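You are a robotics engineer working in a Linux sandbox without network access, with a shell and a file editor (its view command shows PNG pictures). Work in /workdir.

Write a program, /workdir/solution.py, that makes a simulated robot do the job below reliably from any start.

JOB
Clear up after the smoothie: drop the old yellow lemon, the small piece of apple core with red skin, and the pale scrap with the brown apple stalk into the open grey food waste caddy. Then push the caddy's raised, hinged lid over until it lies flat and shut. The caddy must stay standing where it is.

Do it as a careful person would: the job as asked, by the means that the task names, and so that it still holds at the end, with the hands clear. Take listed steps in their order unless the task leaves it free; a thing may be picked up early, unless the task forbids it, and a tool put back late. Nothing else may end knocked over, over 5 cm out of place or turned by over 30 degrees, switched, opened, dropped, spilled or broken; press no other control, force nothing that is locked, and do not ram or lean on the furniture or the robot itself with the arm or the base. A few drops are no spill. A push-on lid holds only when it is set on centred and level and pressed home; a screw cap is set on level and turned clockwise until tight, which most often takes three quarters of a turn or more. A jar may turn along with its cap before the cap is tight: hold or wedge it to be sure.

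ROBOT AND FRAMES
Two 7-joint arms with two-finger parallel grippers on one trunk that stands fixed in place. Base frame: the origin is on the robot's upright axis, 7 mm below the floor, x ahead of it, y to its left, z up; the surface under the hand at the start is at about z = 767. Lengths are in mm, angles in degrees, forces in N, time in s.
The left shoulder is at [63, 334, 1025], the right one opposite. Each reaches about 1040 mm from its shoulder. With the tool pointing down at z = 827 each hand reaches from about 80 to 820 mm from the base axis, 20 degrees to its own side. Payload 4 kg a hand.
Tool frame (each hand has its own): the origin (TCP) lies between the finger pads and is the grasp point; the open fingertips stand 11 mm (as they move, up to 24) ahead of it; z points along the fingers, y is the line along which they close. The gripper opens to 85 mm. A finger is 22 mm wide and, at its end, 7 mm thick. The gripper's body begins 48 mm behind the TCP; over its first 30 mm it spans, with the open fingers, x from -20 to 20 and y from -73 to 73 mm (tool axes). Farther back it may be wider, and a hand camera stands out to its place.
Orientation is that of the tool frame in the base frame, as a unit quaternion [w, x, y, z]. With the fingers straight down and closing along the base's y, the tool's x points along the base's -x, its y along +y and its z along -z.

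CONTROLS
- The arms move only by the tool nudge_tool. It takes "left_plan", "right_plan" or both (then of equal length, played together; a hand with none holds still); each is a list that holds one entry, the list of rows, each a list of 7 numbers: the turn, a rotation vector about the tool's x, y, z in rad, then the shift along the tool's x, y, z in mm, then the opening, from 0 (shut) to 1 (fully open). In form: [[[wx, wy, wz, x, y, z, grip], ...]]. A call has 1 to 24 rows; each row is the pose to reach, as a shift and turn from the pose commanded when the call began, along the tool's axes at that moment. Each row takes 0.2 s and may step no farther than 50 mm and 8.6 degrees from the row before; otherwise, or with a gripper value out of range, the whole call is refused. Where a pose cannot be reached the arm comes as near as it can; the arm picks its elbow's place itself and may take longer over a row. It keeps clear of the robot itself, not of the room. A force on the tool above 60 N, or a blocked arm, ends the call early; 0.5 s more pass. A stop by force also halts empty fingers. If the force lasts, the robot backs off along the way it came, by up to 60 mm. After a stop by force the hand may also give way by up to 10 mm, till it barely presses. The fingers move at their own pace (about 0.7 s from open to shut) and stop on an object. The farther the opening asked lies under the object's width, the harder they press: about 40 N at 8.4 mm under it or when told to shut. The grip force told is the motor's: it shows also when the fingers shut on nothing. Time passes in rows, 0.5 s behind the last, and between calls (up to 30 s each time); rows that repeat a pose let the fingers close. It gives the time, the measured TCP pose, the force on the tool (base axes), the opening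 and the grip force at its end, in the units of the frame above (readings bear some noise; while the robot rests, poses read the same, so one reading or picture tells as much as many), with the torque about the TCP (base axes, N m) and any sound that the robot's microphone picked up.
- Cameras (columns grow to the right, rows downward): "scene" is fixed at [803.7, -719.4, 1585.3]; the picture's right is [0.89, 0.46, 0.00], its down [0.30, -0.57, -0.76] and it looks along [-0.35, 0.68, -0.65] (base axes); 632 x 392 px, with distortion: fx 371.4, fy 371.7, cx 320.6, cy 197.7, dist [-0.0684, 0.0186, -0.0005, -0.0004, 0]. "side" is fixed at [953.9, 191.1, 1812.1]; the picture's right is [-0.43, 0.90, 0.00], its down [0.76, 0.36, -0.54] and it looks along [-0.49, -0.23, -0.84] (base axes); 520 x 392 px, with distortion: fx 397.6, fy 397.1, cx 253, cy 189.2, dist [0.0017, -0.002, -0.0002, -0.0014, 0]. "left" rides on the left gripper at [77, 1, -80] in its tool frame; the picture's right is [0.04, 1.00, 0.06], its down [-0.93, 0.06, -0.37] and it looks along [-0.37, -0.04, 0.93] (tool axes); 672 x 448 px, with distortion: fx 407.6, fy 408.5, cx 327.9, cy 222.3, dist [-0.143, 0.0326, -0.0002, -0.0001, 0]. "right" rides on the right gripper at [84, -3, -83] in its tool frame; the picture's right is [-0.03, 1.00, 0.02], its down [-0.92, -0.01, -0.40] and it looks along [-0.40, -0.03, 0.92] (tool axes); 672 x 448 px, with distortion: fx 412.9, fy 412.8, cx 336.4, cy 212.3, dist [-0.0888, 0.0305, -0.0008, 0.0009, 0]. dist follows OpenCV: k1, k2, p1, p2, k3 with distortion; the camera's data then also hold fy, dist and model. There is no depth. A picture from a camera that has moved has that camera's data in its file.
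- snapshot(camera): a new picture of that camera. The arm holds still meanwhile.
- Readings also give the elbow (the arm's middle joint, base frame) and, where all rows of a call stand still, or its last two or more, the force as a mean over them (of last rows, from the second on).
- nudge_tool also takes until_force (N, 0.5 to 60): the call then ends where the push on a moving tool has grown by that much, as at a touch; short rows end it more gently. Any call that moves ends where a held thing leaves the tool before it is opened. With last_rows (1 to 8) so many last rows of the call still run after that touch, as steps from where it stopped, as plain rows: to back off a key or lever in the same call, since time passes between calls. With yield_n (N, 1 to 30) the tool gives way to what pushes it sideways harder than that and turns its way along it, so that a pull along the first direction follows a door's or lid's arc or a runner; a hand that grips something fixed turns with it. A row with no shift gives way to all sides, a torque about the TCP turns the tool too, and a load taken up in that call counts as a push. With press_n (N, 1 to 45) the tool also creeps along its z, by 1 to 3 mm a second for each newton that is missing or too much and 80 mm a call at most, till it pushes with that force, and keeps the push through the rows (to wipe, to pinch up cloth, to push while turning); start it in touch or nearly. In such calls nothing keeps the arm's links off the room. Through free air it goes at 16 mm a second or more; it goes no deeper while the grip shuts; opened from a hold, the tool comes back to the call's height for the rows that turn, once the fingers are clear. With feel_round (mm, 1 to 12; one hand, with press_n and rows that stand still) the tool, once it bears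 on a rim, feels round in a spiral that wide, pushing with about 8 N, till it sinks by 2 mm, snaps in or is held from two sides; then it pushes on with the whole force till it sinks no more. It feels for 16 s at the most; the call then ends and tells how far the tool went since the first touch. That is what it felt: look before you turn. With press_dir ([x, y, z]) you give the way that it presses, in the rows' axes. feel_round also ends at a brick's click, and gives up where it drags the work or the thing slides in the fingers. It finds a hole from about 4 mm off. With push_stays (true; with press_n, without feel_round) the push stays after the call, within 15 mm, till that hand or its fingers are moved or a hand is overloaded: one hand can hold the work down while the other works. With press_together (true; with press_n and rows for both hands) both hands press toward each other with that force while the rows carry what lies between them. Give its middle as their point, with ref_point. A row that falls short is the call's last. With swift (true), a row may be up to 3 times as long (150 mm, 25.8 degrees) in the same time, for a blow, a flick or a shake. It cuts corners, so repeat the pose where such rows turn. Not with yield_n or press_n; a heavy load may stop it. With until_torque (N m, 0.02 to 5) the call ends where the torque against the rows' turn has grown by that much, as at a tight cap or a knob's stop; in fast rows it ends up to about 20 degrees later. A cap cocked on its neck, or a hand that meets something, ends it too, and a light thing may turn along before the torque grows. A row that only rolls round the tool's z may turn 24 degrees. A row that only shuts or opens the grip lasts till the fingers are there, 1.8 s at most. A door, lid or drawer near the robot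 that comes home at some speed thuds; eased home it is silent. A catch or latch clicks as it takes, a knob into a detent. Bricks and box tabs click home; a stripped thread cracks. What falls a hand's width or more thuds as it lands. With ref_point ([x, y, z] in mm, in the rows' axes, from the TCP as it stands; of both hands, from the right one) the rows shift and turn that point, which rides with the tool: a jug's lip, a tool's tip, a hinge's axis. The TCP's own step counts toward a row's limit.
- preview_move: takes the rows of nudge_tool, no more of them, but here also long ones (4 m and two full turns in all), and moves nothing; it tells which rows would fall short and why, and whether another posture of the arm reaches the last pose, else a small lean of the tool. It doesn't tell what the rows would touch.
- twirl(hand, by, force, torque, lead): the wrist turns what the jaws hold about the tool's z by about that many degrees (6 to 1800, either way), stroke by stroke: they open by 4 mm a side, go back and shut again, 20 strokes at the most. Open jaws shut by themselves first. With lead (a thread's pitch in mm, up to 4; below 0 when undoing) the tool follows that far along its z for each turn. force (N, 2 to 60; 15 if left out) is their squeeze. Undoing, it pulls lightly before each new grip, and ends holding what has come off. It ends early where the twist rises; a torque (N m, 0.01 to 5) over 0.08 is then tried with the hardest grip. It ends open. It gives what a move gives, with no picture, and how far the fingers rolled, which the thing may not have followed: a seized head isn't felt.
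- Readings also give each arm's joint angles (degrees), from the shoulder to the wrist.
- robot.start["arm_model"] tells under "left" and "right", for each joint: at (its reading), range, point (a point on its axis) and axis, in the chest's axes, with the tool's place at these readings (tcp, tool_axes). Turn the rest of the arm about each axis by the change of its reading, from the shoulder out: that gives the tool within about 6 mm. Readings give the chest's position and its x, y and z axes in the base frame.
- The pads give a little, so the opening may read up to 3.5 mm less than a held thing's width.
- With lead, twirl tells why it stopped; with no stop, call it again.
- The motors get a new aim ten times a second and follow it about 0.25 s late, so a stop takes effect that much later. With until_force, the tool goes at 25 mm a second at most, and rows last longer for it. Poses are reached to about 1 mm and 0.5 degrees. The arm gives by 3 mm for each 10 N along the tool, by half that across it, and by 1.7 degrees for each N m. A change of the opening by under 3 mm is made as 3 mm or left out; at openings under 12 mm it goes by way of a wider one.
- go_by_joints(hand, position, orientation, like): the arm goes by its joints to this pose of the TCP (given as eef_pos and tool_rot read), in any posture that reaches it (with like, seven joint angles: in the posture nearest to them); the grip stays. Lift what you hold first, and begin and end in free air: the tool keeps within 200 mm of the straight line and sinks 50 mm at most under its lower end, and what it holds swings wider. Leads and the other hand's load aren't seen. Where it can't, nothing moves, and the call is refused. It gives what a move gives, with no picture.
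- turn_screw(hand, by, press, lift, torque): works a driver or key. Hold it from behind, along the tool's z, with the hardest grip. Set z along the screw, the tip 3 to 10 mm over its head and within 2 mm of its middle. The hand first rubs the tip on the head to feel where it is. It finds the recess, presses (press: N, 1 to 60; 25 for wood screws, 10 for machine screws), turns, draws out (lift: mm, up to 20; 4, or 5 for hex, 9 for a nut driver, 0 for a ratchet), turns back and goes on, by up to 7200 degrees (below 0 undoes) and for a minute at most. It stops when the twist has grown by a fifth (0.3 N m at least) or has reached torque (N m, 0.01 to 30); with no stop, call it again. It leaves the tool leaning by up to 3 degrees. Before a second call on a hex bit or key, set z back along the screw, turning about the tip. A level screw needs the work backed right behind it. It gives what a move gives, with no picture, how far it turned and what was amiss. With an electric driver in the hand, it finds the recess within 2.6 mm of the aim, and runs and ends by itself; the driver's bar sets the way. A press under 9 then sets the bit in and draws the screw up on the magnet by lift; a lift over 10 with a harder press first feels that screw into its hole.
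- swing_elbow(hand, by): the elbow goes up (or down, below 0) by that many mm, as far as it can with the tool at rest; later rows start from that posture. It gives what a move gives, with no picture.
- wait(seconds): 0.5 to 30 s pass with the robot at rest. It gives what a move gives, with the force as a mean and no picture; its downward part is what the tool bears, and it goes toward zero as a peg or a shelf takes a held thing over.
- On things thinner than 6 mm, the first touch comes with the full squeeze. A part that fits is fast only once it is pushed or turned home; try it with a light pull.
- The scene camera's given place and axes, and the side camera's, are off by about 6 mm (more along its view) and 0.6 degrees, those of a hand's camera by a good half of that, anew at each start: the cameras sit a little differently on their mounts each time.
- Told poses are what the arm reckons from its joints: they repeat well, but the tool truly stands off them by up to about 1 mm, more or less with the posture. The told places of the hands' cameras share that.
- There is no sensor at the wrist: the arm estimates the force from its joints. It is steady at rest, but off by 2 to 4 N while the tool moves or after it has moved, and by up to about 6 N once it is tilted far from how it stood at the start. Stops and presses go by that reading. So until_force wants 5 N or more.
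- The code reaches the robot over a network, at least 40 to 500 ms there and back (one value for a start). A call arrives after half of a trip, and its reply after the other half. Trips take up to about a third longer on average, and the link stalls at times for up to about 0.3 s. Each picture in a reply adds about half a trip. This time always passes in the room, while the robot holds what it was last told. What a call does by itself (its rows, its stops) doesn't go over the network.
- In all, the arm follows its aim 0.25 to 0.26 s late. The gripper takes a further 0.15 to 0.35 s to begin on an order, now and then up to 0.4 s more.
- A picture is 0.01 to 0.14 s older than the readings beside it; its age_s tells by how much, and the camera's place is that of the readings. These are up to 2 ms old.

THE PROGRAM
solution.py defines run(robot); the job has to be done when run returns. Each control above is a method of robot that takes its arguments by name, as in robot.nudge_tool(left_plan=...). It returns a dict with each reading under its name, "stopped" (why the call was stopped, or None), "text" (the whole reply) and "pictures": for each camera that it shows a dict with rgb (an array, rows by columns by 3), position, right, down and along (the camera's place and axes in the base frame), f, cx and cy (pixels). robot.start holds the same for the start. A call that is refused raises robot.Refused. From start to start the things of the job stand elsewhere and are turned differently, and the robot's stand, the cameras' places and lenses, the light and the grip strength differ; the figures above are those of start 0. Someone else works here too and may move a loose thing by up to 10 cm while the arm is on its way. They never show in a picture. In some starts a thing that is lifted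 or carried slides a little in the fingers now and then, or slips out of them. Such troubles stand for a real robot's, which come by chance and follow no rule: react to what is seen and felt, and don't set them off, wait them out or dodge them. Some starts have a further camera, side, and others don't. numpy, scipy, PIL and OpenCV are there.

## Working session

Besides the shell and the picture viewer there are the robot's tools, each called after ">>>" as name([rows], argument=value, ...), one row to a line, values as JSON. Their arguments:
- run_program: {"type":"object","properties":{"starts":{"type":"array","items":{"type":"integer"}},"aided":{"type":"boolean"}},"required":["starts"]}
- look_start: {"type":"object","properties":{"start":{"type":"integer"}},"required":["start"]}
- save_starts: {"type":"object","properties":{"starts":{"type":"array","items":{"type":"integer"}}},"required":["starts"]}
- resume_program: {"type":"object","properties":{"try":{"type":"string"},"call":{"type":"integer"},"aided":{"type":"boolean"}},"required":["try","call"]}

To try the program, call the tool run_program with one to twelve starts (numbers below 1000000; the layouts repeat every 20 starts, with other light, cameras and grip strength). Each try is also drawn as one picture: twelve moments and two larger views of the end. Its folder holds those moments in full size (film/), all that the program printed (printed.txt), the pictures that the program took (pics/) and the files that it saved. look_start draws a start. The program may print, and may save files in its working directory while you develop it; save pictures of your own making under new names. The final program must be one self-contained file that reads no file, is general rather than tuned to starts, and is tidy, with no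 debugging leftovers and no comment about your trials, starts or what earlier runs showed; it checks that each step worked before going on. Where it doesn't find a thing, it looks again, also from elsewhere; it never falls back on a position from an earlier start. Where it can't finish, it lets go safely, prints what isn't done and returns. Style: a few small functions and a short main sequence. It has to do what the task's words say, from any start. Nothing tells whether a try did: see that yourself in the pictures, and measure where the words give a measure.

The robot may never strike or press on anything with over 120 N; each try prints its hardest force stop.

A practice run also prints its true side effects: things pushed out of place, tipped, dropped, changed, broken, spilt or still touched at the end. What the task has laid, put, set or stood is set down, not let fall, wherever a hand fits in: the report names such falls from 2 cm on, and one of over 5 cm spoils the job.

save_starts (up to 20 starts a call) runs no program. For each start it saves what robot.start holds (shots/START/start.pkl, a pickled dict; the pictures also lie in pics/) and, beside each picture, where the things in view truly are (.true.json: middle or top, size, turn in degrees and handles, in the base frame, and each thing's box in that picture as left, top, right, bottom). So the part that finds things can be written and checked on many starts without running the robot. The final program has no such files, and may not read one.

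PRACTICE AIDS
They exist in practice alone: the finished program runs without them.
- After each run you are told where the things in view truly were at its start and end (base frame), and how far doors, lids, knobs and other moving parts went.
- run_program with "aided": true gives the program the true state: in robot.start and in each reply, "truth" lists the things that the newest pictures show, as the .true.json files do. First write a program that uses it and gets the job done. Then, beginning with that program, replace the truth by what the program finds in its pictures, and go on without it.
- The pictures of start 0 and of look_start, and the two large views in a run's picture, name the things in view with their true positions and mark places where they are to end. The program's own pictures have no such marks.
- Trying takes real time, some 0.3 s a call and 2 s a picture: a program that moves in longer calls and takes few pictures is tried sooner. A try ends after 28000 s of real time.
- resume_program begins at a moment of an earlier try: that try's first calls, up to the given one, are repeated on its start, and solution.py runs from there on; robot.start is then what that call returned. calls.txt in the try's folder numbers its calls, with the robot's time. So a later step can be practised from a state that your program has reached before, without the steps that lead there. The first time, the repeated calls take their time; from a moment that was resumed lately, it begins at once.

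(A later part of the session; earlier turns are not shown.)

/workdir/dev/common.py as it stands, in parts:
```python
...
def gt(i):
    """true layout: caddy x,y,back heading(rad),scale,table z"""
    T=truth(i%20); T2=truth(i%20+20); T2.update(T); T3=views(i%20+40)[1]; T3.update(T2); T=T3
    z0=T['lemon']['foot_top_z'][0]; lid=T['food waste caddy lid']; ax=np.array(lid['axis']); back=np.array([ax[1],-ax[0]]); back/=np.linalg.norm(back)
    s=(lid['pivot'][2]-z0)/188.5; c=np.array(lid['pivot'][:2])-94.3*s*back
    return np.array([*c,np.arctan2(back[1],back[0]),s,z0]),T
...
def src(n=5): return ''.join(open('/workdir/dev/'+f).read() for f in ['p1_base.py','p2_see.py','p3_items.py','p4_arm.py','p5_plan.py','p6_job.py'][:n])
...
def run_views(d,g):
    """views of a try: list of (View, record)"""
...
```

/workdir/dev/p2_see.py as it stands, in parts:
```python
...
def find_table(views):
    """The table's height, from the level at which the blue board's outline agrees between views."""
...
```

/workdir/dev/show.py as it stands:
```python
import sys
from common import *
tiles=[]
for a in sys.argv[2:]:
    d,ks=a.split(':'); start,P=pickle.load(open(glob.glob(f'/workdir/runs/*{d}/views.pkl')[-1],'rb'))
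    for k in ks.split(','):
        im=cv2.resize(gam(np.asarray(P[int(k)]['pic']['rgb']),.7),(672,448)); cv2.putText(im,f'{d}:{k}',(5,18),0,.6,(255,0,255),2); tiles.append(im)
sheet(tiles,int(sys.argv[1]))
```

>>> resume_program(try="012_start101", call=36)

```text
start 101: the program ran to its end; ended at 206 s after 96 calls; force stops 0; side effects: the hand isn't clear of lemon; picture: runs/029_start101/film.png
truly, at the start (base frame, mm): apple core scrap middle [688.0, 257.0, 770.0], turned -100.0 degrees; caddy top [614.0, -244.0, 760.0], turned -121.0 degrees; apple stalk scrap middle [732.0, 389.0, 768.0], turned -69.0 degrees; lemon middle [399.0, 321.0, 786.0], turned -13.0 degrees; food waste caddy lid middle [688.0, -287.0, 1021.0], turned to 85.0 degrees (shut 0.0, open 108.0)
truly, at the end (base frame, mm): apple core scrap middle [688.0, 257.0, 770.0], turned -100.0 degrees; caddy top [614.0, -244.0, 760.0], turned -121.0 degrees; apple stalk scrap middle [732.0, 389.0, 768.0], turned -69.0 degrees; lemon middle [398.0, 321.0, 786.0], turned -13.0 degrees; food waste caddy lid middle [688.0, -287.0, 1021.0], turned to 85.0 degrees (shut 0.0, open 108.0); apple piece middle [577.0, 449.0, 905.0], turned -82.0 degrees; apple piece middle [588.0, 414.0, 923.0], turned 135.0 degrees; tall blender cup middle [601.0, 439.0, 877.0], turned 174.0 degrees; apple piece middle [579.0, 434.0, 927.0], turned -81.0 degrees; raspberry middle [603.0, 414.0, 926.0], turned -179.0 degrees; raspberry middle [600.0, 449.0, 914.0], turned 61.0 degrees; raspberry middle [607.0, 433.0, 920.0], turned -77.0 degrees; apple piece middle [600.0, 463.0, 930.0], turned -85.0 degrees; apple piece middle [620.0, 427.0, 933.0], turned 60.0 degrees; apple piece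 middle [621.0, 445.0, 926.0], turned -85.0 degrees; apple piece middle [576.0, 631.0, 771.0], turned -52.0 degrees
truly, parts that move: food waste caddy lid turns from 0 (shut) to 108 (open) degrees: 85 at the start, 85 to 85 on the way, 85 at the end
61 63.2/0 60.5/0 60.5/0 | 60.5 62.3/0 62.3/0 62.3/0 | 60 62.3/0 59.2/0 59.2/0 | 59.5 61.1/0 61.1/0 61.1/0 | 59 61.7/1 58.3/1 58.3/1 | 58.5 60.5/0 60.5/0 60.5/0 | 58 59.5/0 59.5/0 59.5/0 | 57.5 59.5/0 59.2/0 59.5/0 | 57.5 59.5/0 59.5/0 59.2/0 | 57.5 59.2/0 59.2/0 59.2/0 | 57.5 59.2/0 59.2/0 59.2/0 | 57.4 59.5/0 57.4/5 57.4/5 | 57.4 58.9/0 58.9/0 58.9/0 | 57.4 58.9/0 58.9/0 58.9/0 | 57.4 58.9/0 58.9/0 58.9/0 | 57.3 59.2/0 58.9/0 58.9/0 | 57.3 59.2/0 59.2/0 59.2/0 | 57.3 59.2/0 59.2/0 59.2/0 | 57.3 59.2/0 59.2/0 59.2/1 | 57.3 59.2/0 59.2/0 58.9/0 | 57.3 58.9/0 58.9/0 58.9/0 | 
61 60.1/0 | 60.5 62.0/0 | 60 62.0/0 | 59.5 58.9/0 | 59 60.8/0 | 58.5 58.3/1 | 58 57.7/3 | 57.5 57.7/4 | 57.5 57.7/4 | 57.5 59.2/0 | 57.5 57.7/5 |
```

```bash
cd /workdir/dev
cat > t_tab.py <<'E'
from common import *
exec(src(6))
def tb(vs):
    try: return find_table(vs)
    except Trouble: return np.nan
for d in sorted(glob.glob('/workdir/runs/012*')):
    d=d.split('/')[-1]; i=int(d.split('start')[1]); z=gt(i)[0][4]
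    V=[v for v,_ in run_views(d,globals())[:6]]
    print(d,z,[round(float(tb(vs)-z),1) for vs in (V+FIRST,V,V[:3],V[3:],V[:3]+FIRST[:1],V[3:]+FIRST[1:])],[a.lens_error.round(1).tolist() for a in ARMS.values()])
E
python3 t_tab.py; python3 show.py 3 012_start106:0,1,2,3,4,5
```

```text
012_start100 767.0 [-1.5, -3.0, 0.5, -4.5, 0.5, -3.0] [[4.6, 2.6, 2.2], [3.8, -0.4, -3.6]]
012_start101 757.0 [7.0, 8.5, 8.5, 8.5, 8.5, 4.0] [[-1.6, 5.2, -7.6], [2.6, -0.8, 3.2]]
012_start104 767.0 [0.5, -1.5, -3.0, 0.5, 0.5, -9.0] [[-2.0, 0.4, 2.9], [-1.6, 1.0, 2.9]]
012_start106 751.0 [5.0, 2.0, 2.0, -9.0, 0.5, 5.0] [[2.2, -0.4, -0.4], [2.2, -6.2, -2.2]]
```

View /workdir/dev/a.png

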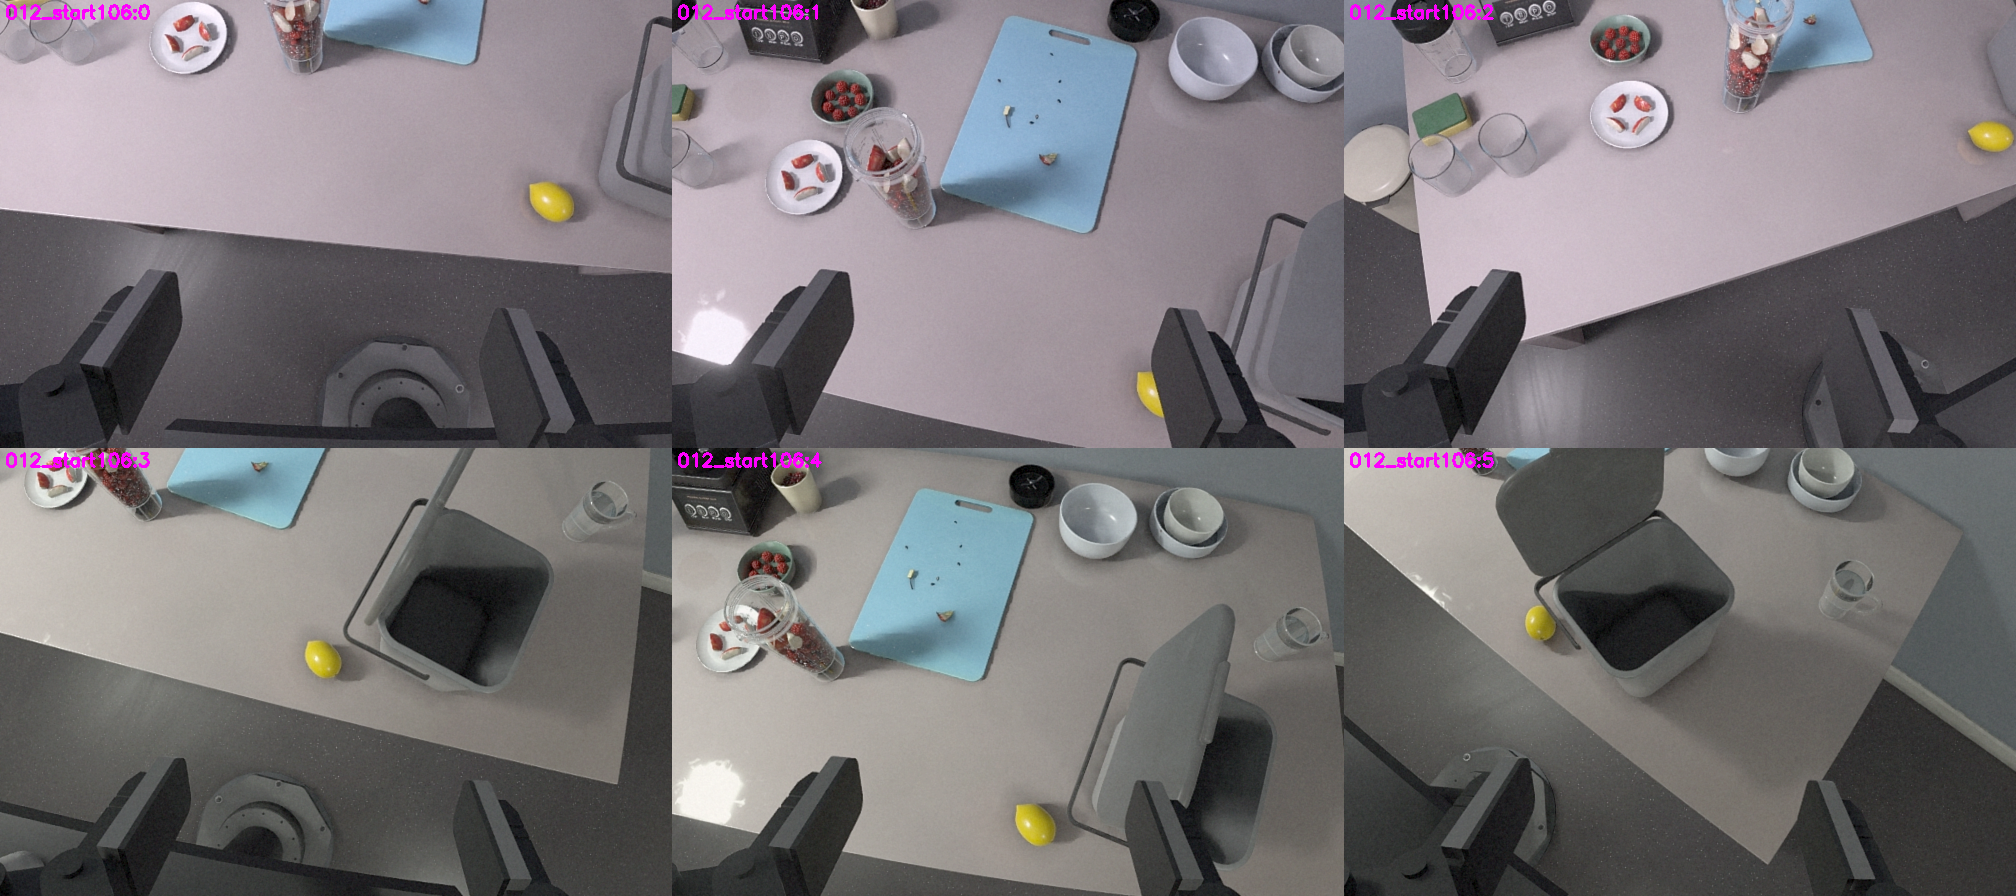

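```bash
cd /workdir/dev && wc -l p*.py && cat p1_base.py
```

```text
  165 p1_base.py
  191 p2_see.py
   98 p3_items.py
  181 p4_arm.py
  220 p5_plan.py
  324 p6_job.py
   50 p7_debug.py
 1229 total
"""Drop the lemon and the two apple scraps into the food waste caddy, then push its lid shut.

Lengths are in mm and angles in radians, in the robot's base frame.
"""
from contextlib import suppress
from dataclasses import dataclass, field, replace
from functools import cached_property, partial
from itertools import product

import cv2
import numpy as np
from scipy.spatial.transform import Rotation

DEG = np.pi / 180
UP = np.array([0.0, 0.0, 1.0])
LEMON, CORE, STALK, LID = "lemon", "apple core scrap", "apple stalk scrap", "lid"
BOARD_THICKNESS = 7.0
CUP_RADIUS, CUP_HEIGHT = 52.0, 242.0


class Trouble(Exception):
    """A step could not be planned or did not work."""


class Lost(Trouble):
    """An item is gone from the place where it lay or was held."""

    def __init__(self, message, place):
        super().__init__(message)
        self.place = place


# ---------------------------------------------------------------- geometry

def norm(v):
    return np.linalg.norm(v, axis=-1)


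def unit(v):
    return v / np.maximum(norm(v), 1e-9)[..., None]


def xyz(x, y, z):
    return np.stack(np.broadcast_arrays(x, y, z), -1).astype(float)


def heading(angle):
    return xyz(np.cos(angle), np.sin(angle), 0.0)


def bearing(v):
    return np.arctan2(v[..., 1], v[..., 0])


def turn(axis, angle):
    """Rotation matrices about the x, y or z axis (0, 1, 2), for an array of angles."""
    i, j = (axis + 1) % 3, (axis + 2) % 3
    m = np.zeros(np.shape(angle) + (3, 3))
    m[..., axis, axis] = 1
    m[..., i, i] = m[..., j, j] = np.cos(angle)
    m[..., j, i] = np.sin(angle)
    m[..., i, j] = -m[..., j, i]
    return m


def tool_axes(yaw, tilt, toward):
    """Tool pointing down, its camera on the side `yaw`, then its tip tilted toward a bearing."""
    return turn(2, toward) @ turn(1, -tilt) @ turn(2, yaw - toward) * [1, -1, -1]


def combinations(*values):
    """One flat array for each list of values, which together run through all combinations."""
    return [a.ravel() for a in np.meshgrid(*values, indexing="ij")]


def corner_distance(a, b):
    """Signed distance to the region where two perpendicular signed distances are negative."""
    return np.hypot(np.maximum(a, 0), np.maximum(b, 0)) + np.minimum(np.maximum(a, b), 0)


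def rounded_distance(x, y, half_x, half_y, radius):
    return corner_distance(abs(x) - half_x + radius, abs(y) - half_y + radius) - radius


def rounded_outline(half_x, half_y, radius, count):
    """Evenly spread short strokes along a rounded rectangle: x and y, each count by 2."""
    quarter = np.arange(4).repeat(8)
    angle = (quarter + np.tile(np.linspace(0, 1, 8), 4)) * np.pi / 2
    centres = np.sign(heading((quarter + 0.5) * np.pi / 2)) * [half_x - radius, half_y - radius, 0]
    line = np.resize(centres + radius * heading(angle), (33, 3))
    along = np.r_[0, np.cumsum(norm(np.diff(line, axis=0)))]
    at = np.arange(count)[:, None] * along[-1] / count + [0, 1]
    return np.interp(at, along, line[:, 0]), np.interp(at, along, line[:, 1])


@dataclass
class Caddy:
    """The caddy's pose and size. In its own frame x points to the hinge and z up from its foot."""
    foot: np.ndarray
    yaw: float
    scale: float
    lid: float = 85 * DEG

    HALF_X, HALF_Y, HEIGHT, LID_LENGTH = 94.5, 107.5, 187.0, 190.0

    def to_base(self, local):
        return self.foot + self.scale * np.asarray(local) @ turn(2, self.yaw).T

    def to_local(self, points):
        return (points - self.foot) @ turn(2, self.yaw) / self.scale

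    @property
    def mouth(self):
        return self.to_base([0, 0, self.HEIGHT])

    @classmethod
    def on_lid(cls, angle, along, across, off):
        """The local point that lies `along` the lid from the hinge and `off` it on the outside."""
        cos, sin = np.cos(angle), np.sin(angle)
        return xyz(cls.HALF_X - along * cos + off * sin, across, cls.HEIGHT + 1.5 + along * sin + off * cos)

    @classmethod
    def lid_strokes(cls, angle):
        x, y = rounded_outline(95, 109, 36, 40)
        return cls.on_lid(angle, x + 95, y, 6)[x[:, 0] > -70]

    def strokes(self):
        """Short local strokes along the edges that show in pictures: rim, handle and lid."""
        outer = xyz(*rounded_outline(self.HALF_X, self.HALF_Y, 35, 32), self.HEIGHT - 2)
        inner = xyz(*rounded_outline(self.HALF_X - 9, self.HALF_Y - 9, 27, 32), self.HEIGHT)
        x, y = np.concatenate([rounded_outline(123 + side, 117 + side, 12, 32) for side in (-3.5, 3.5)], 1)
        handle = xyz(x, y, 159 - 0.07 * x)[x[:, 0] > 0]
        return np.concatenate([outer, inner, handle, self.lid_strokes(self.lid)])

    def body_distance(self, points):
        x, y, z = np.moveaxis(self.to_local(points), -1, 0)
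        taper = 0.1 * (self.HEIGHT - np.clip(z, 0, self.HEIGHT))
        wall = rounded_distance(x, y, self.HALF_X - 5 - taper, self.HALF_Y - 5 - taper, 30)
        bail = np.hypot(rounded_distance(x, y, 123, 117, 12), np.minimum(x, 0))
        return self.scale * np.minimum(corner_distance(abs(wall) - 5, z - self.HEIGHT),
                                       np.hypot(bail, z - 155) - 9)

    def lid_distance(self, points):
        x, y, z = np.moveaxis(self.to_local(points) - self.on_lid(0, 0, 0, 0), -1, 0)
        cos, sin = np.cos(self.lid), np.sin(self.lid)
        along, off = z * sin - x * cos, x * sin + z * cos
        outline = np.minimum(rounded_distance(along - 95, y, 96, 110, 35),
                             rounded_distance(along - 190, y, 11, 32, 3))
        return self.scale * corner_distance(outline, abs(off - 5) - 7)

    def distance(self, points):
        return np.minimum(self.body_distance(points), self.lid_distance(points))

    def holds(self, point):
        x, y, _ = self.to_local(point)
        return abs(x) < self.HALF_X and abs(y) < self.HALF_Y


def cup_distance(cup_foot, points):
    """Signed distance to the tall blender cup, which narrows toward its foot."""
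    x, y, z = np.moveaxis(points - cup_foot, -1, 0)
    radius = CUP_RADIUS * np.clip(0.7 + 0.4 * z / CUP_HEIGHT, 0, 1)
    return corner_distance(np.hypot(x, y) - radius, z - CUP_HEIGHT)
```

```bash
cd /workdir/dev && cat p2_see.py
```

```text
# ---------------------------------------------------------------- pictures

def blur(image, sigma):
    return cv2.GaussianBlur(image.astype(np.float32), (0, 0), sigma)


def edge_field(image):
    """Edge strength (0 to 1) times the cosine and sine of twice the edge's direction."""
    d_row, d_col = np.gradient(image)
    square = d_row ** 2 + d_col ** 2
    return np.dstack([d_row ** 2 - d_col ** 2, -2 * d_row * d_col]) / (square + 0.02 ** 2)[..., None]


def doubled(direction):
    d = unit(direction)
    return np.stack([d[..., 0] ** 2 - d[..., 1] ** 2, 2 * d[..., 0] * d[..., 1]], -1)


def level_grid(z, pitch, centre=(680, 0), half=(520, 780)):
    """A level raster of points, x along its columns and y along its rows."""
    x, y = (np.arange(c - h, c + h, pitch) for c, h in zip(centre, half))
    return xyz(x[None, :], y[:, None], z)


def colour_cast(picture):
    """The tint of the picture's brighter half, which is mostly the table."""
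    colours = np.asarray(picture["rgb"], float).reshape(-1, 3) + 1
    grey = colours.mean(1, keepdims=True)
    return np.median((colours / grey)[grey[:, 0] >= np.median(grey)], 0)


class View:
    """One picture with its camera's data."""

    def __init__(self, camera, picture, cast):
        self.on_hand = camera in ("left", "right")
        self.rgb = blur(np.asarray(picture["rgb"]) / cast, 0.8)
        self.position = np.array(picture["position"], float)
        self.axes = np.array([picture[k] for k in ("right", "down", "along")], float)
        self.focal = np.array([picture["f"], picture.get("fy", picture["f"])])
        self.centre = np.array([picture["cx"], picture["cy"]])
        self.dist = picture.get("dist", np.zeros(5))
        self.free = np.pad(np.ones(np.subtract(self.rgb.shape[:2], 4), np.uint8), 2)

    def hide(self, corners):
        """Leave out the part of the picture that a solid with these corners covers."""
        cv2.fillConvexPoly(self.free, cv2.convexHull(self.project(corners).astype(np.int32)), 0)

    def project(self, points):
        x, y, z = np.moveaxis((points - self.position) @ self.axes.T, -1, 0)
        x, y = x / np.maximum(z, 1), y / np.maximum(z, 1)
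        k1, k2, p1, p2, k3 = self.dist
        r2 = np.minimum(x * x + y * y, 2)
        gain = 1 + r2 * (k1 + r2 * (k2 + r2 * k3)) + 2 * np.clip(p1 * y + p2 * x, -0.02, 0.02)
        return np.stack([x * gain + p2 * r2, y * gain + p1 * r2], -1) * self.focal + self.centre

    def sample(self, image, points):
        """The values of an image of this view at a raster of points; zero outside the picture."""
        return cv2.remap(image.astype(np.float32), self.project(points).astype(np.float32), None, cv2.INTER_LINEAR)

    def shows(self, points):
        return self.sample(self.free, points) > 0.5

    @cached_property
    def lightness(self):
        return np.log(self.rgb.mean(2) + 8)

    @cached_property
    def yellowness(self):
        return np.log((self.rgb[..., 1] + 6) / (self.rgb[..., 2] + 6))

    @cached_property
    def redness(self):
        return np.log((self.rgb[..., 0] + 6) / (self.rgb[..., 1] + 6))

    @cached_property
    def blue(self):
        return (self.redness < -0.2) & (self.redness + self.yellowness < -0.28)

    @cached_property
    def edges(self):
        """The edge field, blurred from coarse to fine."""
        sharp = edge_field(self.lightness)
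        return [blur(sharp, sigma) * sigma for sigma in ((6, 3, 1.5) if self.on_hand else (5, 3, 3))]


# ---------------------------------------------------------------- finding the table, the cup and the caddy

def find_table(views):
    """The table's height, from the level at which the blue board's outline agrees between views."""
    def agreement(z):
        grid = level_grid(z, 3)
        slopes = np.array([np.gradient(blur(v.sample(v.blue, grid), 1.5)) * (blur(v.shows(grid), 3) > 0.99)[None]
                           for v in views])
        return (slopes.sum(0) ** 2).sum() / max((slopes ** 2).sum(), 1e-6)

    coarse = max(np.arange(710, 830, 8), key=agreement)
    fine = max(coarse + np.arange(-6, 7, 1.5), key=agreement)
    if agreement(fine) < 1.2:
        raise Trouble("the board is not seen from two places")
    return fine - BOARD_THICKNESS / 2


def in_sight(view, points, distance):
    """Which points are not hidden from the view by the solid with this distance function."""
    towards = unit(view.position - points)[..., None, :]
    return distance(points[..., None, :] + towards * np.arange(20, 460, 5)[:, None]).min(-1) > 0


def edge_match(view, strokes, level):
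    """How well each stroke (any by count by 2 by 3) lies along an edge of the picture."""
    pixels = view.project(strokes).astype(np.float32)
    found = cv2.remap(view.edges[level], np.ascontiguousarray(pixels[..., 0, :]), None, cv2.INTER_LINEAR)
    return (found * doubled(pixels[..., 1, :] - pixels[..., 0, :])).sum(-1) * (1.0 if view.on_hand else 0.4)


def find_cup(views, table):
    """The foot of the blender cup: an upright column of red fruit under a round rim."""
    levels = [blur(sum(v.sample(v.redness > 0.3, level_grid(table + h, 4)) for v in views), 5)
              for h in range(40, 161, 30)]
    rough = level_grid(table, 4).reshape(-1, 3)[np.prod(levels, 0).argmax()]
    feet = level_grid(table, 2, rough[:2], (24, 24)).reshape(-1, 3)
    rim = xyz(*rounded_outline(47, 47, 46.9, 40), CUP_HEIGHT - 3)
    return feet[sum(edge_match(v, feet[:, None, None] + rim, 1).sum(1) for v in views).argmax()]


def strokes_in_sight(view, caddy):
    strokes = caddy.strokes()
    return strokes[in_sight(view, caddy.to_base(strokes[:, 0]), caddy.distance)]


def refine_caddy(views, caddy, level, rounds=5, resize=True):
    """Shift, turn and scale the caddy onto the pictures' edges; gives the score and the caddy."""
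    seen = [strokes_in_sight(view, caddy) for view in views]
    best = np.r_[caddy.foot, caddy.yaw, caddy.scale]
    spread = np.array([9, 9, 0, 4 * DEG, 0.025 * resize]) / 2 ** level
    random = np.random.default_rng(level)
    for _ in range(rounds):
        tries = best + spread * random.normal(size=(70, 5))
        tries[:, 4] = np.clip(tries[:, 4], 0.85, 1.15)
        shape = (turn(2, -tries[:, 3]) * tries[:, 4, None, None])[:, None]
        score = sum(edge_match(v, s @ shape + tries[:, None, None, :3], level).sum(1) for v, s in zip(views, seen))
        best = tries[np.argsort(score)[-5:]].mean(0)
        spread = spread * 0.75
    return score.max(), replace(caddy, foot=best[:3], yaw=best[3], scale=best[4])


def rim_candidates(views, table, count=5):
    """Caddies at the places where the views agree on a rounded rectangle at the rim's height."""
    found = []
    for scale in (0.93, 1.0, 1.07):
        grid = level_grid(table + scale * Caddy.HEIGHT, 4)
        edges = blur(sum(edge_field(v.sample(v.lightness, grid) / 2) * (blur(v.shows(grid), 1) > 0.99)[..., None]
                         for v in views), 1.5)
        rim = xyz(*rounded_outline(Caddy.HALF_X - 5, Caddy.HALF_Y - 5, 31, 80), 0) * scale / 4
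        for yaw in np.arange(0, 180, 6) * DEG:
            strokes = (rim @ turn(2, -yaw))[..., :2]
            column, row = np.round(strokes[:, 0] + 40).astype(int).T
            kernel = np.zeros((81, 81, 2), np.float32)
            kernel[row, column] = doubled(strokes[:, 1] - strokes[:, 0])
            score = sum(cv2.filter2D(edges[..., i], -1, kernel[..., i]) for i in range(2))
            peaks = (score == cv2.dilate(score, np.ones((15, 15)))) & (score > 0.6 * score.max())
            found += [(s, Caddy(xyz(x, y, table), yaw, scale)) for s, (x, y, _) in zip(score[peaks], grid[peaks])]
    kept = []
    for _, caddy in sorted(found, key=lambda f: -f[0]):
        if len(kept) < count and all(norm(caddy.foot - k.foot) > 25 for k in kept):
            kept.append(caddy)
    return [replace(c, yaw=c.yaw + k * np.pi / 2) for c in kept for k in range(4)]


def fit_caddy(views, guesses, resize=True):
    """The best of several guesses, each refined from coarse to fine, with its score."""
    for level, keep in enumerate((4, 2, 1)):
        fits = sorted((refine_caddy(views, g, level, 3 + 2 * level, resize) for g in guesses), key=lambda f: -f[0])
        guesses = [caddy for _, caddy in fits[:keep]]
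    return fits[0]


def find_lid(from_above, from_aside, caddy):
    """The lid's angle: zero if an evenly shaded face covers the mouth, else where its outline shows best."""
    def score(angle):
        strokes = caddy.to_base(caddy.lid_strokes(angle))[None]
        return sum(edge_match(view, strokes, 1).sum() for view in (from_above, *from_aside))

    mouth = caddy.to_base(level_grid(Caddy.HEIGHT + 8, 5, (0, 0), (65, 75)))
    shades = from_above.sample(from_above.lightness, mouth)[from_above.shows(mouth)]
    if shades.size > 100 and np.ptp(np.percentile(shades, [5, 95])) < 0.55:
        return 0.0
    return max(np.arange(15, 110, 2.5) * DEG, key=score)
```

```bash
cd /workdir/dev && cat p3_items.py p4_arm.py
```

```text
# ---------------------------------------------------------------- finding the lemon and the scraps

@dataclass
class Item:
    """A thing to throw away: the spot on which it lies, and its outline relative to that spot."""
    name: str
    spot: np.ndarray
    outline: np.ndarray
    area: float
    on_board: bool
    alone: bool = True

    def extremes(self, yaw):
        """The two outline points that jaws parallel to each yaw would touch."""
        across = heading(yaw + np.pi / 2) @ self.outline.T
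        return self.outline[across.argmin(-1)], self.outline[across.argmax(-1)]

    def width(self, yaw):
        return np.ptp(heading(yaw + np.pi / 2) @ self.outline.T, axis=-1)

    @property
    def axis(self):
        """The yaw of the jaws between which the item is narrowest."""
        yaws = np.arange(0, 180, 2) * DEG
        weights = np.exp(-self.width(yaws) / 0.5)
        return np.angle((weights * np.exp(2j * yaws)).sum()) / 2


def disc(radius):
    return cv2.getStructuringElement(cv2.MORPH_ELLIPSE, (2 * int(radius) + 1,) * 2)


def grown(mask, radius):
    return cv2.dilate(mask.astype(np.uint8), disc(radius)) > 0


def shrunk(mask, radius):
    return ~grown(~mask, radius)


def blobs(mask, least, most, margin):
    """For each patch of a fitting pixel count: a window round it, and its convex hull in that window."""
    _, labels, stats, _ = cv2.connectedComponentsWithStats(mask.astype(np.uint8))
    for label, (left, top, width, height, count) in enumerate(stats):
        if label and least <= count <= most:
            window = np.s_[max(top - margin, 0):top + height + margin, max(left - margin, 0):left + width + margin]
            patch = (labels[window] == label).astype(np.uint8)
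            yield window, cv2.fillConvexPoly(patch, cv2.convexHull(cv2.findNonZero(patch)), 1) > 0


def surface(table, on_board):
    return table + BOARD_THICKNESS * on_board


def find_lemons(view, table, **region):
    """Yellow ovals of a lemon's size, corrected for the slant at which they are seen."""
    grid = level_grid(table + 28, 2, **region)
    yellow = (view.yellowness > 0.6) & (view.redness > -0.15) & (view.redness < 0.6)
    for window, patch in blobs(view.sample(yellow, grid) > 0.5, 450, 1800, 8):
        points = grid[window][patch]
        middle = points.mean(0)
        slant = (middle - view.position)[:2] / (middle - view.position)[2]
        variances, axes = np.linalg.eigh(np.cov(points[:, :2].T) - np.outer(slant, slant) * 28 ** 2 / 4)
        short, long = 2 * np.sqrt(np.maximum(variances, 0))
        around = grid[window][grown(patch, 4) & ~patch][None]
        if 22 < short < 37 and long < 52 and view.shows(around).all():
            on_board = view.sample(view.blue, around).mean() > 0.5
            outline = heading(np.arange(0, 360, 5) * DEG) * [long, short, 0] @ turn(2, -bearing(axes[:, 1]))
            yield Item(LEMON, xyz(*middle[:2], surface(table, on_board)), outline, np.pi * short * long, on_board)


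def background(image, size):
    return cv2.medianBlur(np.clip(image * 100 + 128.5, 0, 255).astype(np.uint8), size) / 100 - 1.28


def find_scraps(view, table, **region):
    """Small patches of pale flesh and red skin on the board or the table."""
    grid = level_grid(table + BOARD_THICKNESS + 4, 1, **region)
    yellowness, redness, blue, bright = (view.sample(image, grid) for image in (
        view.yellowness, view.redness, view.blue, view.lightness > np.percentile(view.lightness, 70) - 1.2))
    shown, board = view.shows(grid), background(blue, 61) > 0.5
    flesh = (yellowness - background(yellowness, 61) > 0.08) & (yellowness > 0.06) & (bright > 0.5)
    skin = redness - np.maximum(background(redness, 61), 0) > 0.2
    island = shrunk(grown(blue > 0.5, 18), 20) & (yellowness + redness > -0.15)
    mask = grown(shrunk((flesh | skin | island) & shown, 2), 2)
    for window, patch in blobs(shrunk(grown(mask, 3), 3), 70, 900, 45):
        points = grid[window][patch]
        middle = points.mean(0)
        if shown[window][grown(patch, 3)].all() and norm(points - middle).max() < 28 and flesh[window][patch].sum() > 40:
            on_board = board[window][patch].mean() > 0.3
            around = grown(patch, 40) & ~grown(patch, 10)
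            alone = mask[window][around].sum() < 40 and shown[window][around].mean() > 0.8
            ray = middle - view.position
            spot = middle + ray * (surface(table, on_board) + 5 - middle[2]) / ray[2] - 5 * UP
            outline = grid[window][patch & ~shrunk(patch, 1)] - middle
            yield Item(CORE if len(points) > 330 else STALK, spot, outline, len(points), on_board, alone)


# ---------------------------------------------------------------- the arms

UPPER_ARM, FOREARM, HAND, WIDEST = 420.8, 314.4, 309.5, 85.0
HOLDING_FORCE = 16.0
JOINT_LOW = np.array([-170, -120, -170, 16, -170, -113, -165]) * DEG
JOINT_HIGH = np.array([170, 120, 170, 140, 170, 113, 165]) * DEG
# Where a hand goes to look: x, y to its own side, z, inward turn and slant of its view. It waits at the last.
LOOKOUTS = [(390, 190, 1340, 5, 8), (560, 90, 1330, 0, 18), (400, 540, 1340, 28, 18)]
JOINT_SIGNS = {"left": np.array([-1, 1, 1, 1, 1, 1, 1]), "right": np.array([1, 1, -1, 1, -1, 1, -1])}


def fingertip(opening):
    """How far the fingertips stand ahead of the TCP."""
    return np.sqrt(57.15 ** 2 - (opening / 2 - 5.2) ** 2) - 33.15


def tip_depth(axes, opening):
    """How far the lowest corner of the fingertips lies under the TCP."""
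    down = abs(axes[..., 2, :])
    return down[..., 0] * 11 + down[..., 1] * (opening / 2 + 7) + down[..., 2] * fingertip(opening)


def finger_strokes(opening):
    """Short strokes along those edges of the finger pads that the hand's camera sees, in the tool frame."""
    corners = [(-11, 0, -30), (-11, 0, 0), (11, 0, 0), (11, 7, 0), (11, 7, -30)] + xyz(0, opening / 2, fingertip(opening))
    shares = np.linspace(0.1, 0.9, 6)[:, None, None] + [[0], [0.02]]
    strokes = np.concatenate([a + shares * (b - a) for a, b in zip(corners, corners[1:])])
    return np.concatenate([strokes, strokes * [1, -1, 1]])


def hand_balls(opening, load=None):
    """Balls (x, y, z, radius in the tool frame) that cover wrist, cameras, fingers and load."""
    tip, half = fingertip(opening), opening / 2
    wrist = [(0, 0, z, r) for z, r in ((-270, 55), (-230, 48), (-195, 47), (-160, 47), (-125, 45), (-95, 42))]
    fittings = [(-50, 0, -122, 22), (58, 0, -155, 22), (58, 0, -110, 14), (88, 0, -97, 24), (0, 0, -68, 24)]
    side = [(58, 30, -155, 22), (0, 41 + half / 4, -85, 24), (0, 41 + half / 4, -62, 24),
            (0, half + 17, tip - 57, 20), (0, half + 9, tip - 40, 15), (0, half + 4, tip - 20, 12),
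            (6, half + 3, tip - 5, 6), (-6, half + 3, tip - 5, 6)]
    held = {None: [], LEMON: [(14, 0, 4, 32), (-14, 0, 4, 32)]}.get(load, [(16, 0, 20, 22), (-16, 0, 20, 22)])
    return np.array(wrist + fittings + side + [(x, -y, z, r) for x, y, z, r in side] + held, float)


def within_range(joints):
    return np.all((joints > JOINT_LOW) & (joints < JOINT_HIGH), -1)


class Arm:
    """One arm: its model, its last readings and its moves."""

    def __init__(self, robot, name):
        self.robot, self.name = robot, name
        self.side = 1 if name == "left" else -1
        self.shoulder = np.array(robot.start["chest position"]) + [60, 330 * self.side, 0]
        self.grip, self.load, self.heard = WIDEST, None, ""
        self.note(robot.start)
        picture = robot.start["pictures"][name]
        self.lens = (picture["position"] - self.tcp) @ self.axes
        self.lens_error = np.zeros(3)
        self.lens_pitch = np.arccos(picture["along"] @ self.axes[:, 2])
        x, y, z, inward, slant = np.transpose(LOOKOUTS)
        yaw = -self.side * inward * DEG
        self.lookouts = self.inverse(xyz(x, y * self.side, z), tool_axes(yaw, self.lens_pitch + slant * DEG, yaw))

    def forward(self, joints):
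        """Elbow, wrist, TCP and tool axes for arrays of joint angles."""
        q = np.moveaxis(joints, -1, 0)
        upper = turn(2, q[0]) @ turn(1, q[1])
        fore = upper @ turn(2, q[2]) @ turn(1, q[3])
        axes = fore @ turn(2, q[4]) @ turn(1, q[5]) @ turn(2, q[6]) * [-1, -1, 1]
        elbow = self.shoulder + UPPER_ARM * upper[..., 2]
        wrist = elbow + FOREARM * fore[..., 2]
        return elbow, wrist, wrist + HAND * axes[..., 2], axes

    def inverse(self, tcp, axes, swing=0.0):
        """Joint angles for arrays of poses; `swing` is the third joint, which leans the elbow."""
        reach = tcp - HAND * axes[..., 2] - self.shoulder
        q4 = np.arccos(np.clip((norm(reach) ** 2 - UPPER_ARM ** 2 - FOREARM ** 2) / (2 * UPPER_ARM * FOREARM), -1, 1))
        q3 = swing + 0 * q4
        ahead, aside = FOREARM * np.sin(q4) * np.cos(q3), FOREARM * np.sin(q4) * np.sin(q3)
        radial = np.sqrt(np.maximum(norm(reach[..., :2]) ** 2 - aside ** 2, 1))
        q1 = bearing(reach) - np.arctan2(aside, radial)
        q2 = np.arctan2(radial, reach[..., 2]) - np.arctan2(ahead, UPPER_ARM + FOREARM * np.cos(q4))
        rest = np.swapaxes(turn(2, q1) @ turn(1, q2) @ turn(2, q3) @ turn(1, q4), -1, -2) @ axes * [-1, -1, 1]
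        flip = np.where(rest[..., 0, 2] < 0, -1, 1)
        q5 = np.arctan2(flip * rest[..., 1, 2], flip * rest[..., 0, 2])
        q7 = np.arctan2(flip * rest[..., 2, 1], -flip * rest[..., 2, 0])
        return np.stack([q1, q2, q3, q4, q5, flip * np.arccos(np.clip(rest[..., 2, 2], -1, 1)), q7], -1)

    def balls(self, joints, hand):
        """Centres and radii of balls that cover the links and the given hand."""
        elbow, wrist, tcp, axes = self.forward(joints)
        links = np.concatenate([np.linspace(self.shoulder, elbow, 8, axis=-2)[..., 3:, :],
                                np.linspace(elbow, wrist, 7, axis=-2)[..., 1:, :]], -2)
        centres = np.concatenate([links, tcp[..., None, :] + hand[:, :3] @ np.swapaxes(axes, -1, -2)], -2)
        return centres, np.r_[54, 54, 54, 64, 75, 64, 52, 48, 48, 55, 62, hand[:, 3]]

    def note(self, reply):
        w, x, y, z = reply[f"{self.name}_tool_rot"]
        self.axes = Rotation.from_quat([x, y, z, w]).as_matrix()
        self.tcp = np.array(reply[f"{self.name}_eef_pos"], float)
        self.joints = np.array(reply[f"{self.name}_joint angles"]) * JOINT_SIGNS[self.name] * DEG
        self.opening = float(np.clip(reply[f"{self.name}_opening"], 0, WIDEST))
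        self.squeeze = reply[f"{self.name}_grasp_force"]
        self.heard += " ".join(line for line in reply["text"].splitlines() if line.startswith("heard"))
        if self.load and self.squeeze < 2:
            name, self.load = self.load, None
            raise Lost(f"the {name} slipped out of the fingers", self.tcp)
        return reply["stopped"]

    def nudge(self, rows, **options):
        plan = [[[*map(float, row), float(self.grip / WIDEST)] for row in rows]]
        return self.note(self.robot.nudge_tool(**{f"{self.name}_plan": plan}, **options))

    def rows_to(self, tcp, axes):
        return np.hstack([Rotation.from_matrix(self.axes.T @ axes).as_rotvec(), (tcp - self.tcp) @ self.axes])

    def slide(self, tcp, axes=None, step=20, **options):
        """Move the tool along a straight line; gives the reason if the move was stopped."""
        row = self.rows_to(tcp, self.axes if axes is None else axes)
        count = int(np.clip(np.ceil(max(norm(row[3:]) / step, norm(row[:3]) / (5 * DEG))), 1, 24))
        return self.nudge(np.linspace(0, row, count + 1)[1:], **options)

    def go(self, tcp, axes=None, step=20):
        """Slide through free air, and check that the tool has got there."""
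        stopped = self.slide(tcp, axes, step)
        if stopped or norm(self.tcp - tcp) > 8:
            raise Trouble(stopped or f"the {self.name} hand fell short")

        self.grip = np.clip(opening, 0, WIDEST)
        self.nudge(np.zeros((2, 6)))

    def grip_gently(self, widest, narrowest):
        """Shut the jaws in small steps till they hold without crushing; tells whether they do."""
        self.set_grip(widest)
        while self.squeeze < HOLDING_FORCE and self.opening > narrowest and self.grip > 0:
            if self.squeeze > 6:  # the jaws make a step under 3 mm only by way of a wider opening
                self.set_grip(self.grip + 3.2)
                self.grip -= 1.6
            self.set_grip(self.grip - 3.2)
        return self.squeeze >= HOLDING_FORCE and self.opening > narrowest

    def swing_to(self, joints):
        """Go straight through joint space, in pieces short enough for the tool to stay on course."""
        pieces = int(np.ceil(max(abs(joints - self.joints)[:6].max() / (50 * DEG), 1)))
        for between in np.linspace(self.joints, joints, pieces + 1)[1:]:
            _, _, tcp, axes = self.forward(np.linspace(self.joints, between, 25)[1:])
            try:
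                stopped = self.note(self.robot.go_by_joints(
                    hand=self.name, position=tcp[-1].tolist(), like=(between * JOINT_SIGNS[self.name] / DEG).tolist(),
                    orientation=np.roll(Rotation.from_matrix(axes[-1]).as_quat(), 1).tolist()))
            except self.robot.Refused:
                stopped = self.nudge(self.rows_to(tcp, axes))
            if stopped:
                raise Trouble(stopped)

    def look(self, picture=None):
        view = take_view(self.robot, self.name, picture)
        view.position += self.lens_error @ view.axes
        finger = [*product((-15, 15), (-4, 12), [4]), *product((-19, 19), (-8, 36), [-55])]
        for side in (1, -1):
            view.hide(self.tcp + (finger + xyz(0, self.opening / 2, fingertip(self.opening))) * [1, side, 1] @ self.axes.T)
        return view

    def calibrate(self, views):
        """Correct the camera's place by where the fingers show in its views; the last one is from here."""
        strokes = (self.tcp + finger_strokes(self.opening) @ self.axes.T - views[-1].position) @ views[-1].axes.T
        for pitch in (1, 0.2):
            tries = self.lens_error + xyz(*combinations(*[np.arange(-8, 9) * pitch] * 3)) * [1, 1, 1.8]
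            match = sum(edge_match(v, v.position + (strokes - tries[:, None, None]) @ v.axes, 2) for v in views)
            self.lens_error = tries[match.sum(1).argmax()]
        for view in views:
            view.position += self.lens_error @ view.axes


def take_view(robot, camera, picture=None):
    """A view from the given picture of this camera, or else from a new one."""
    picture = picture or robot.snapshot(camera=camera)["pictures"][camera]
    return View(camera, picture, colour_cast(robot.start["pictures"][camera]))
```

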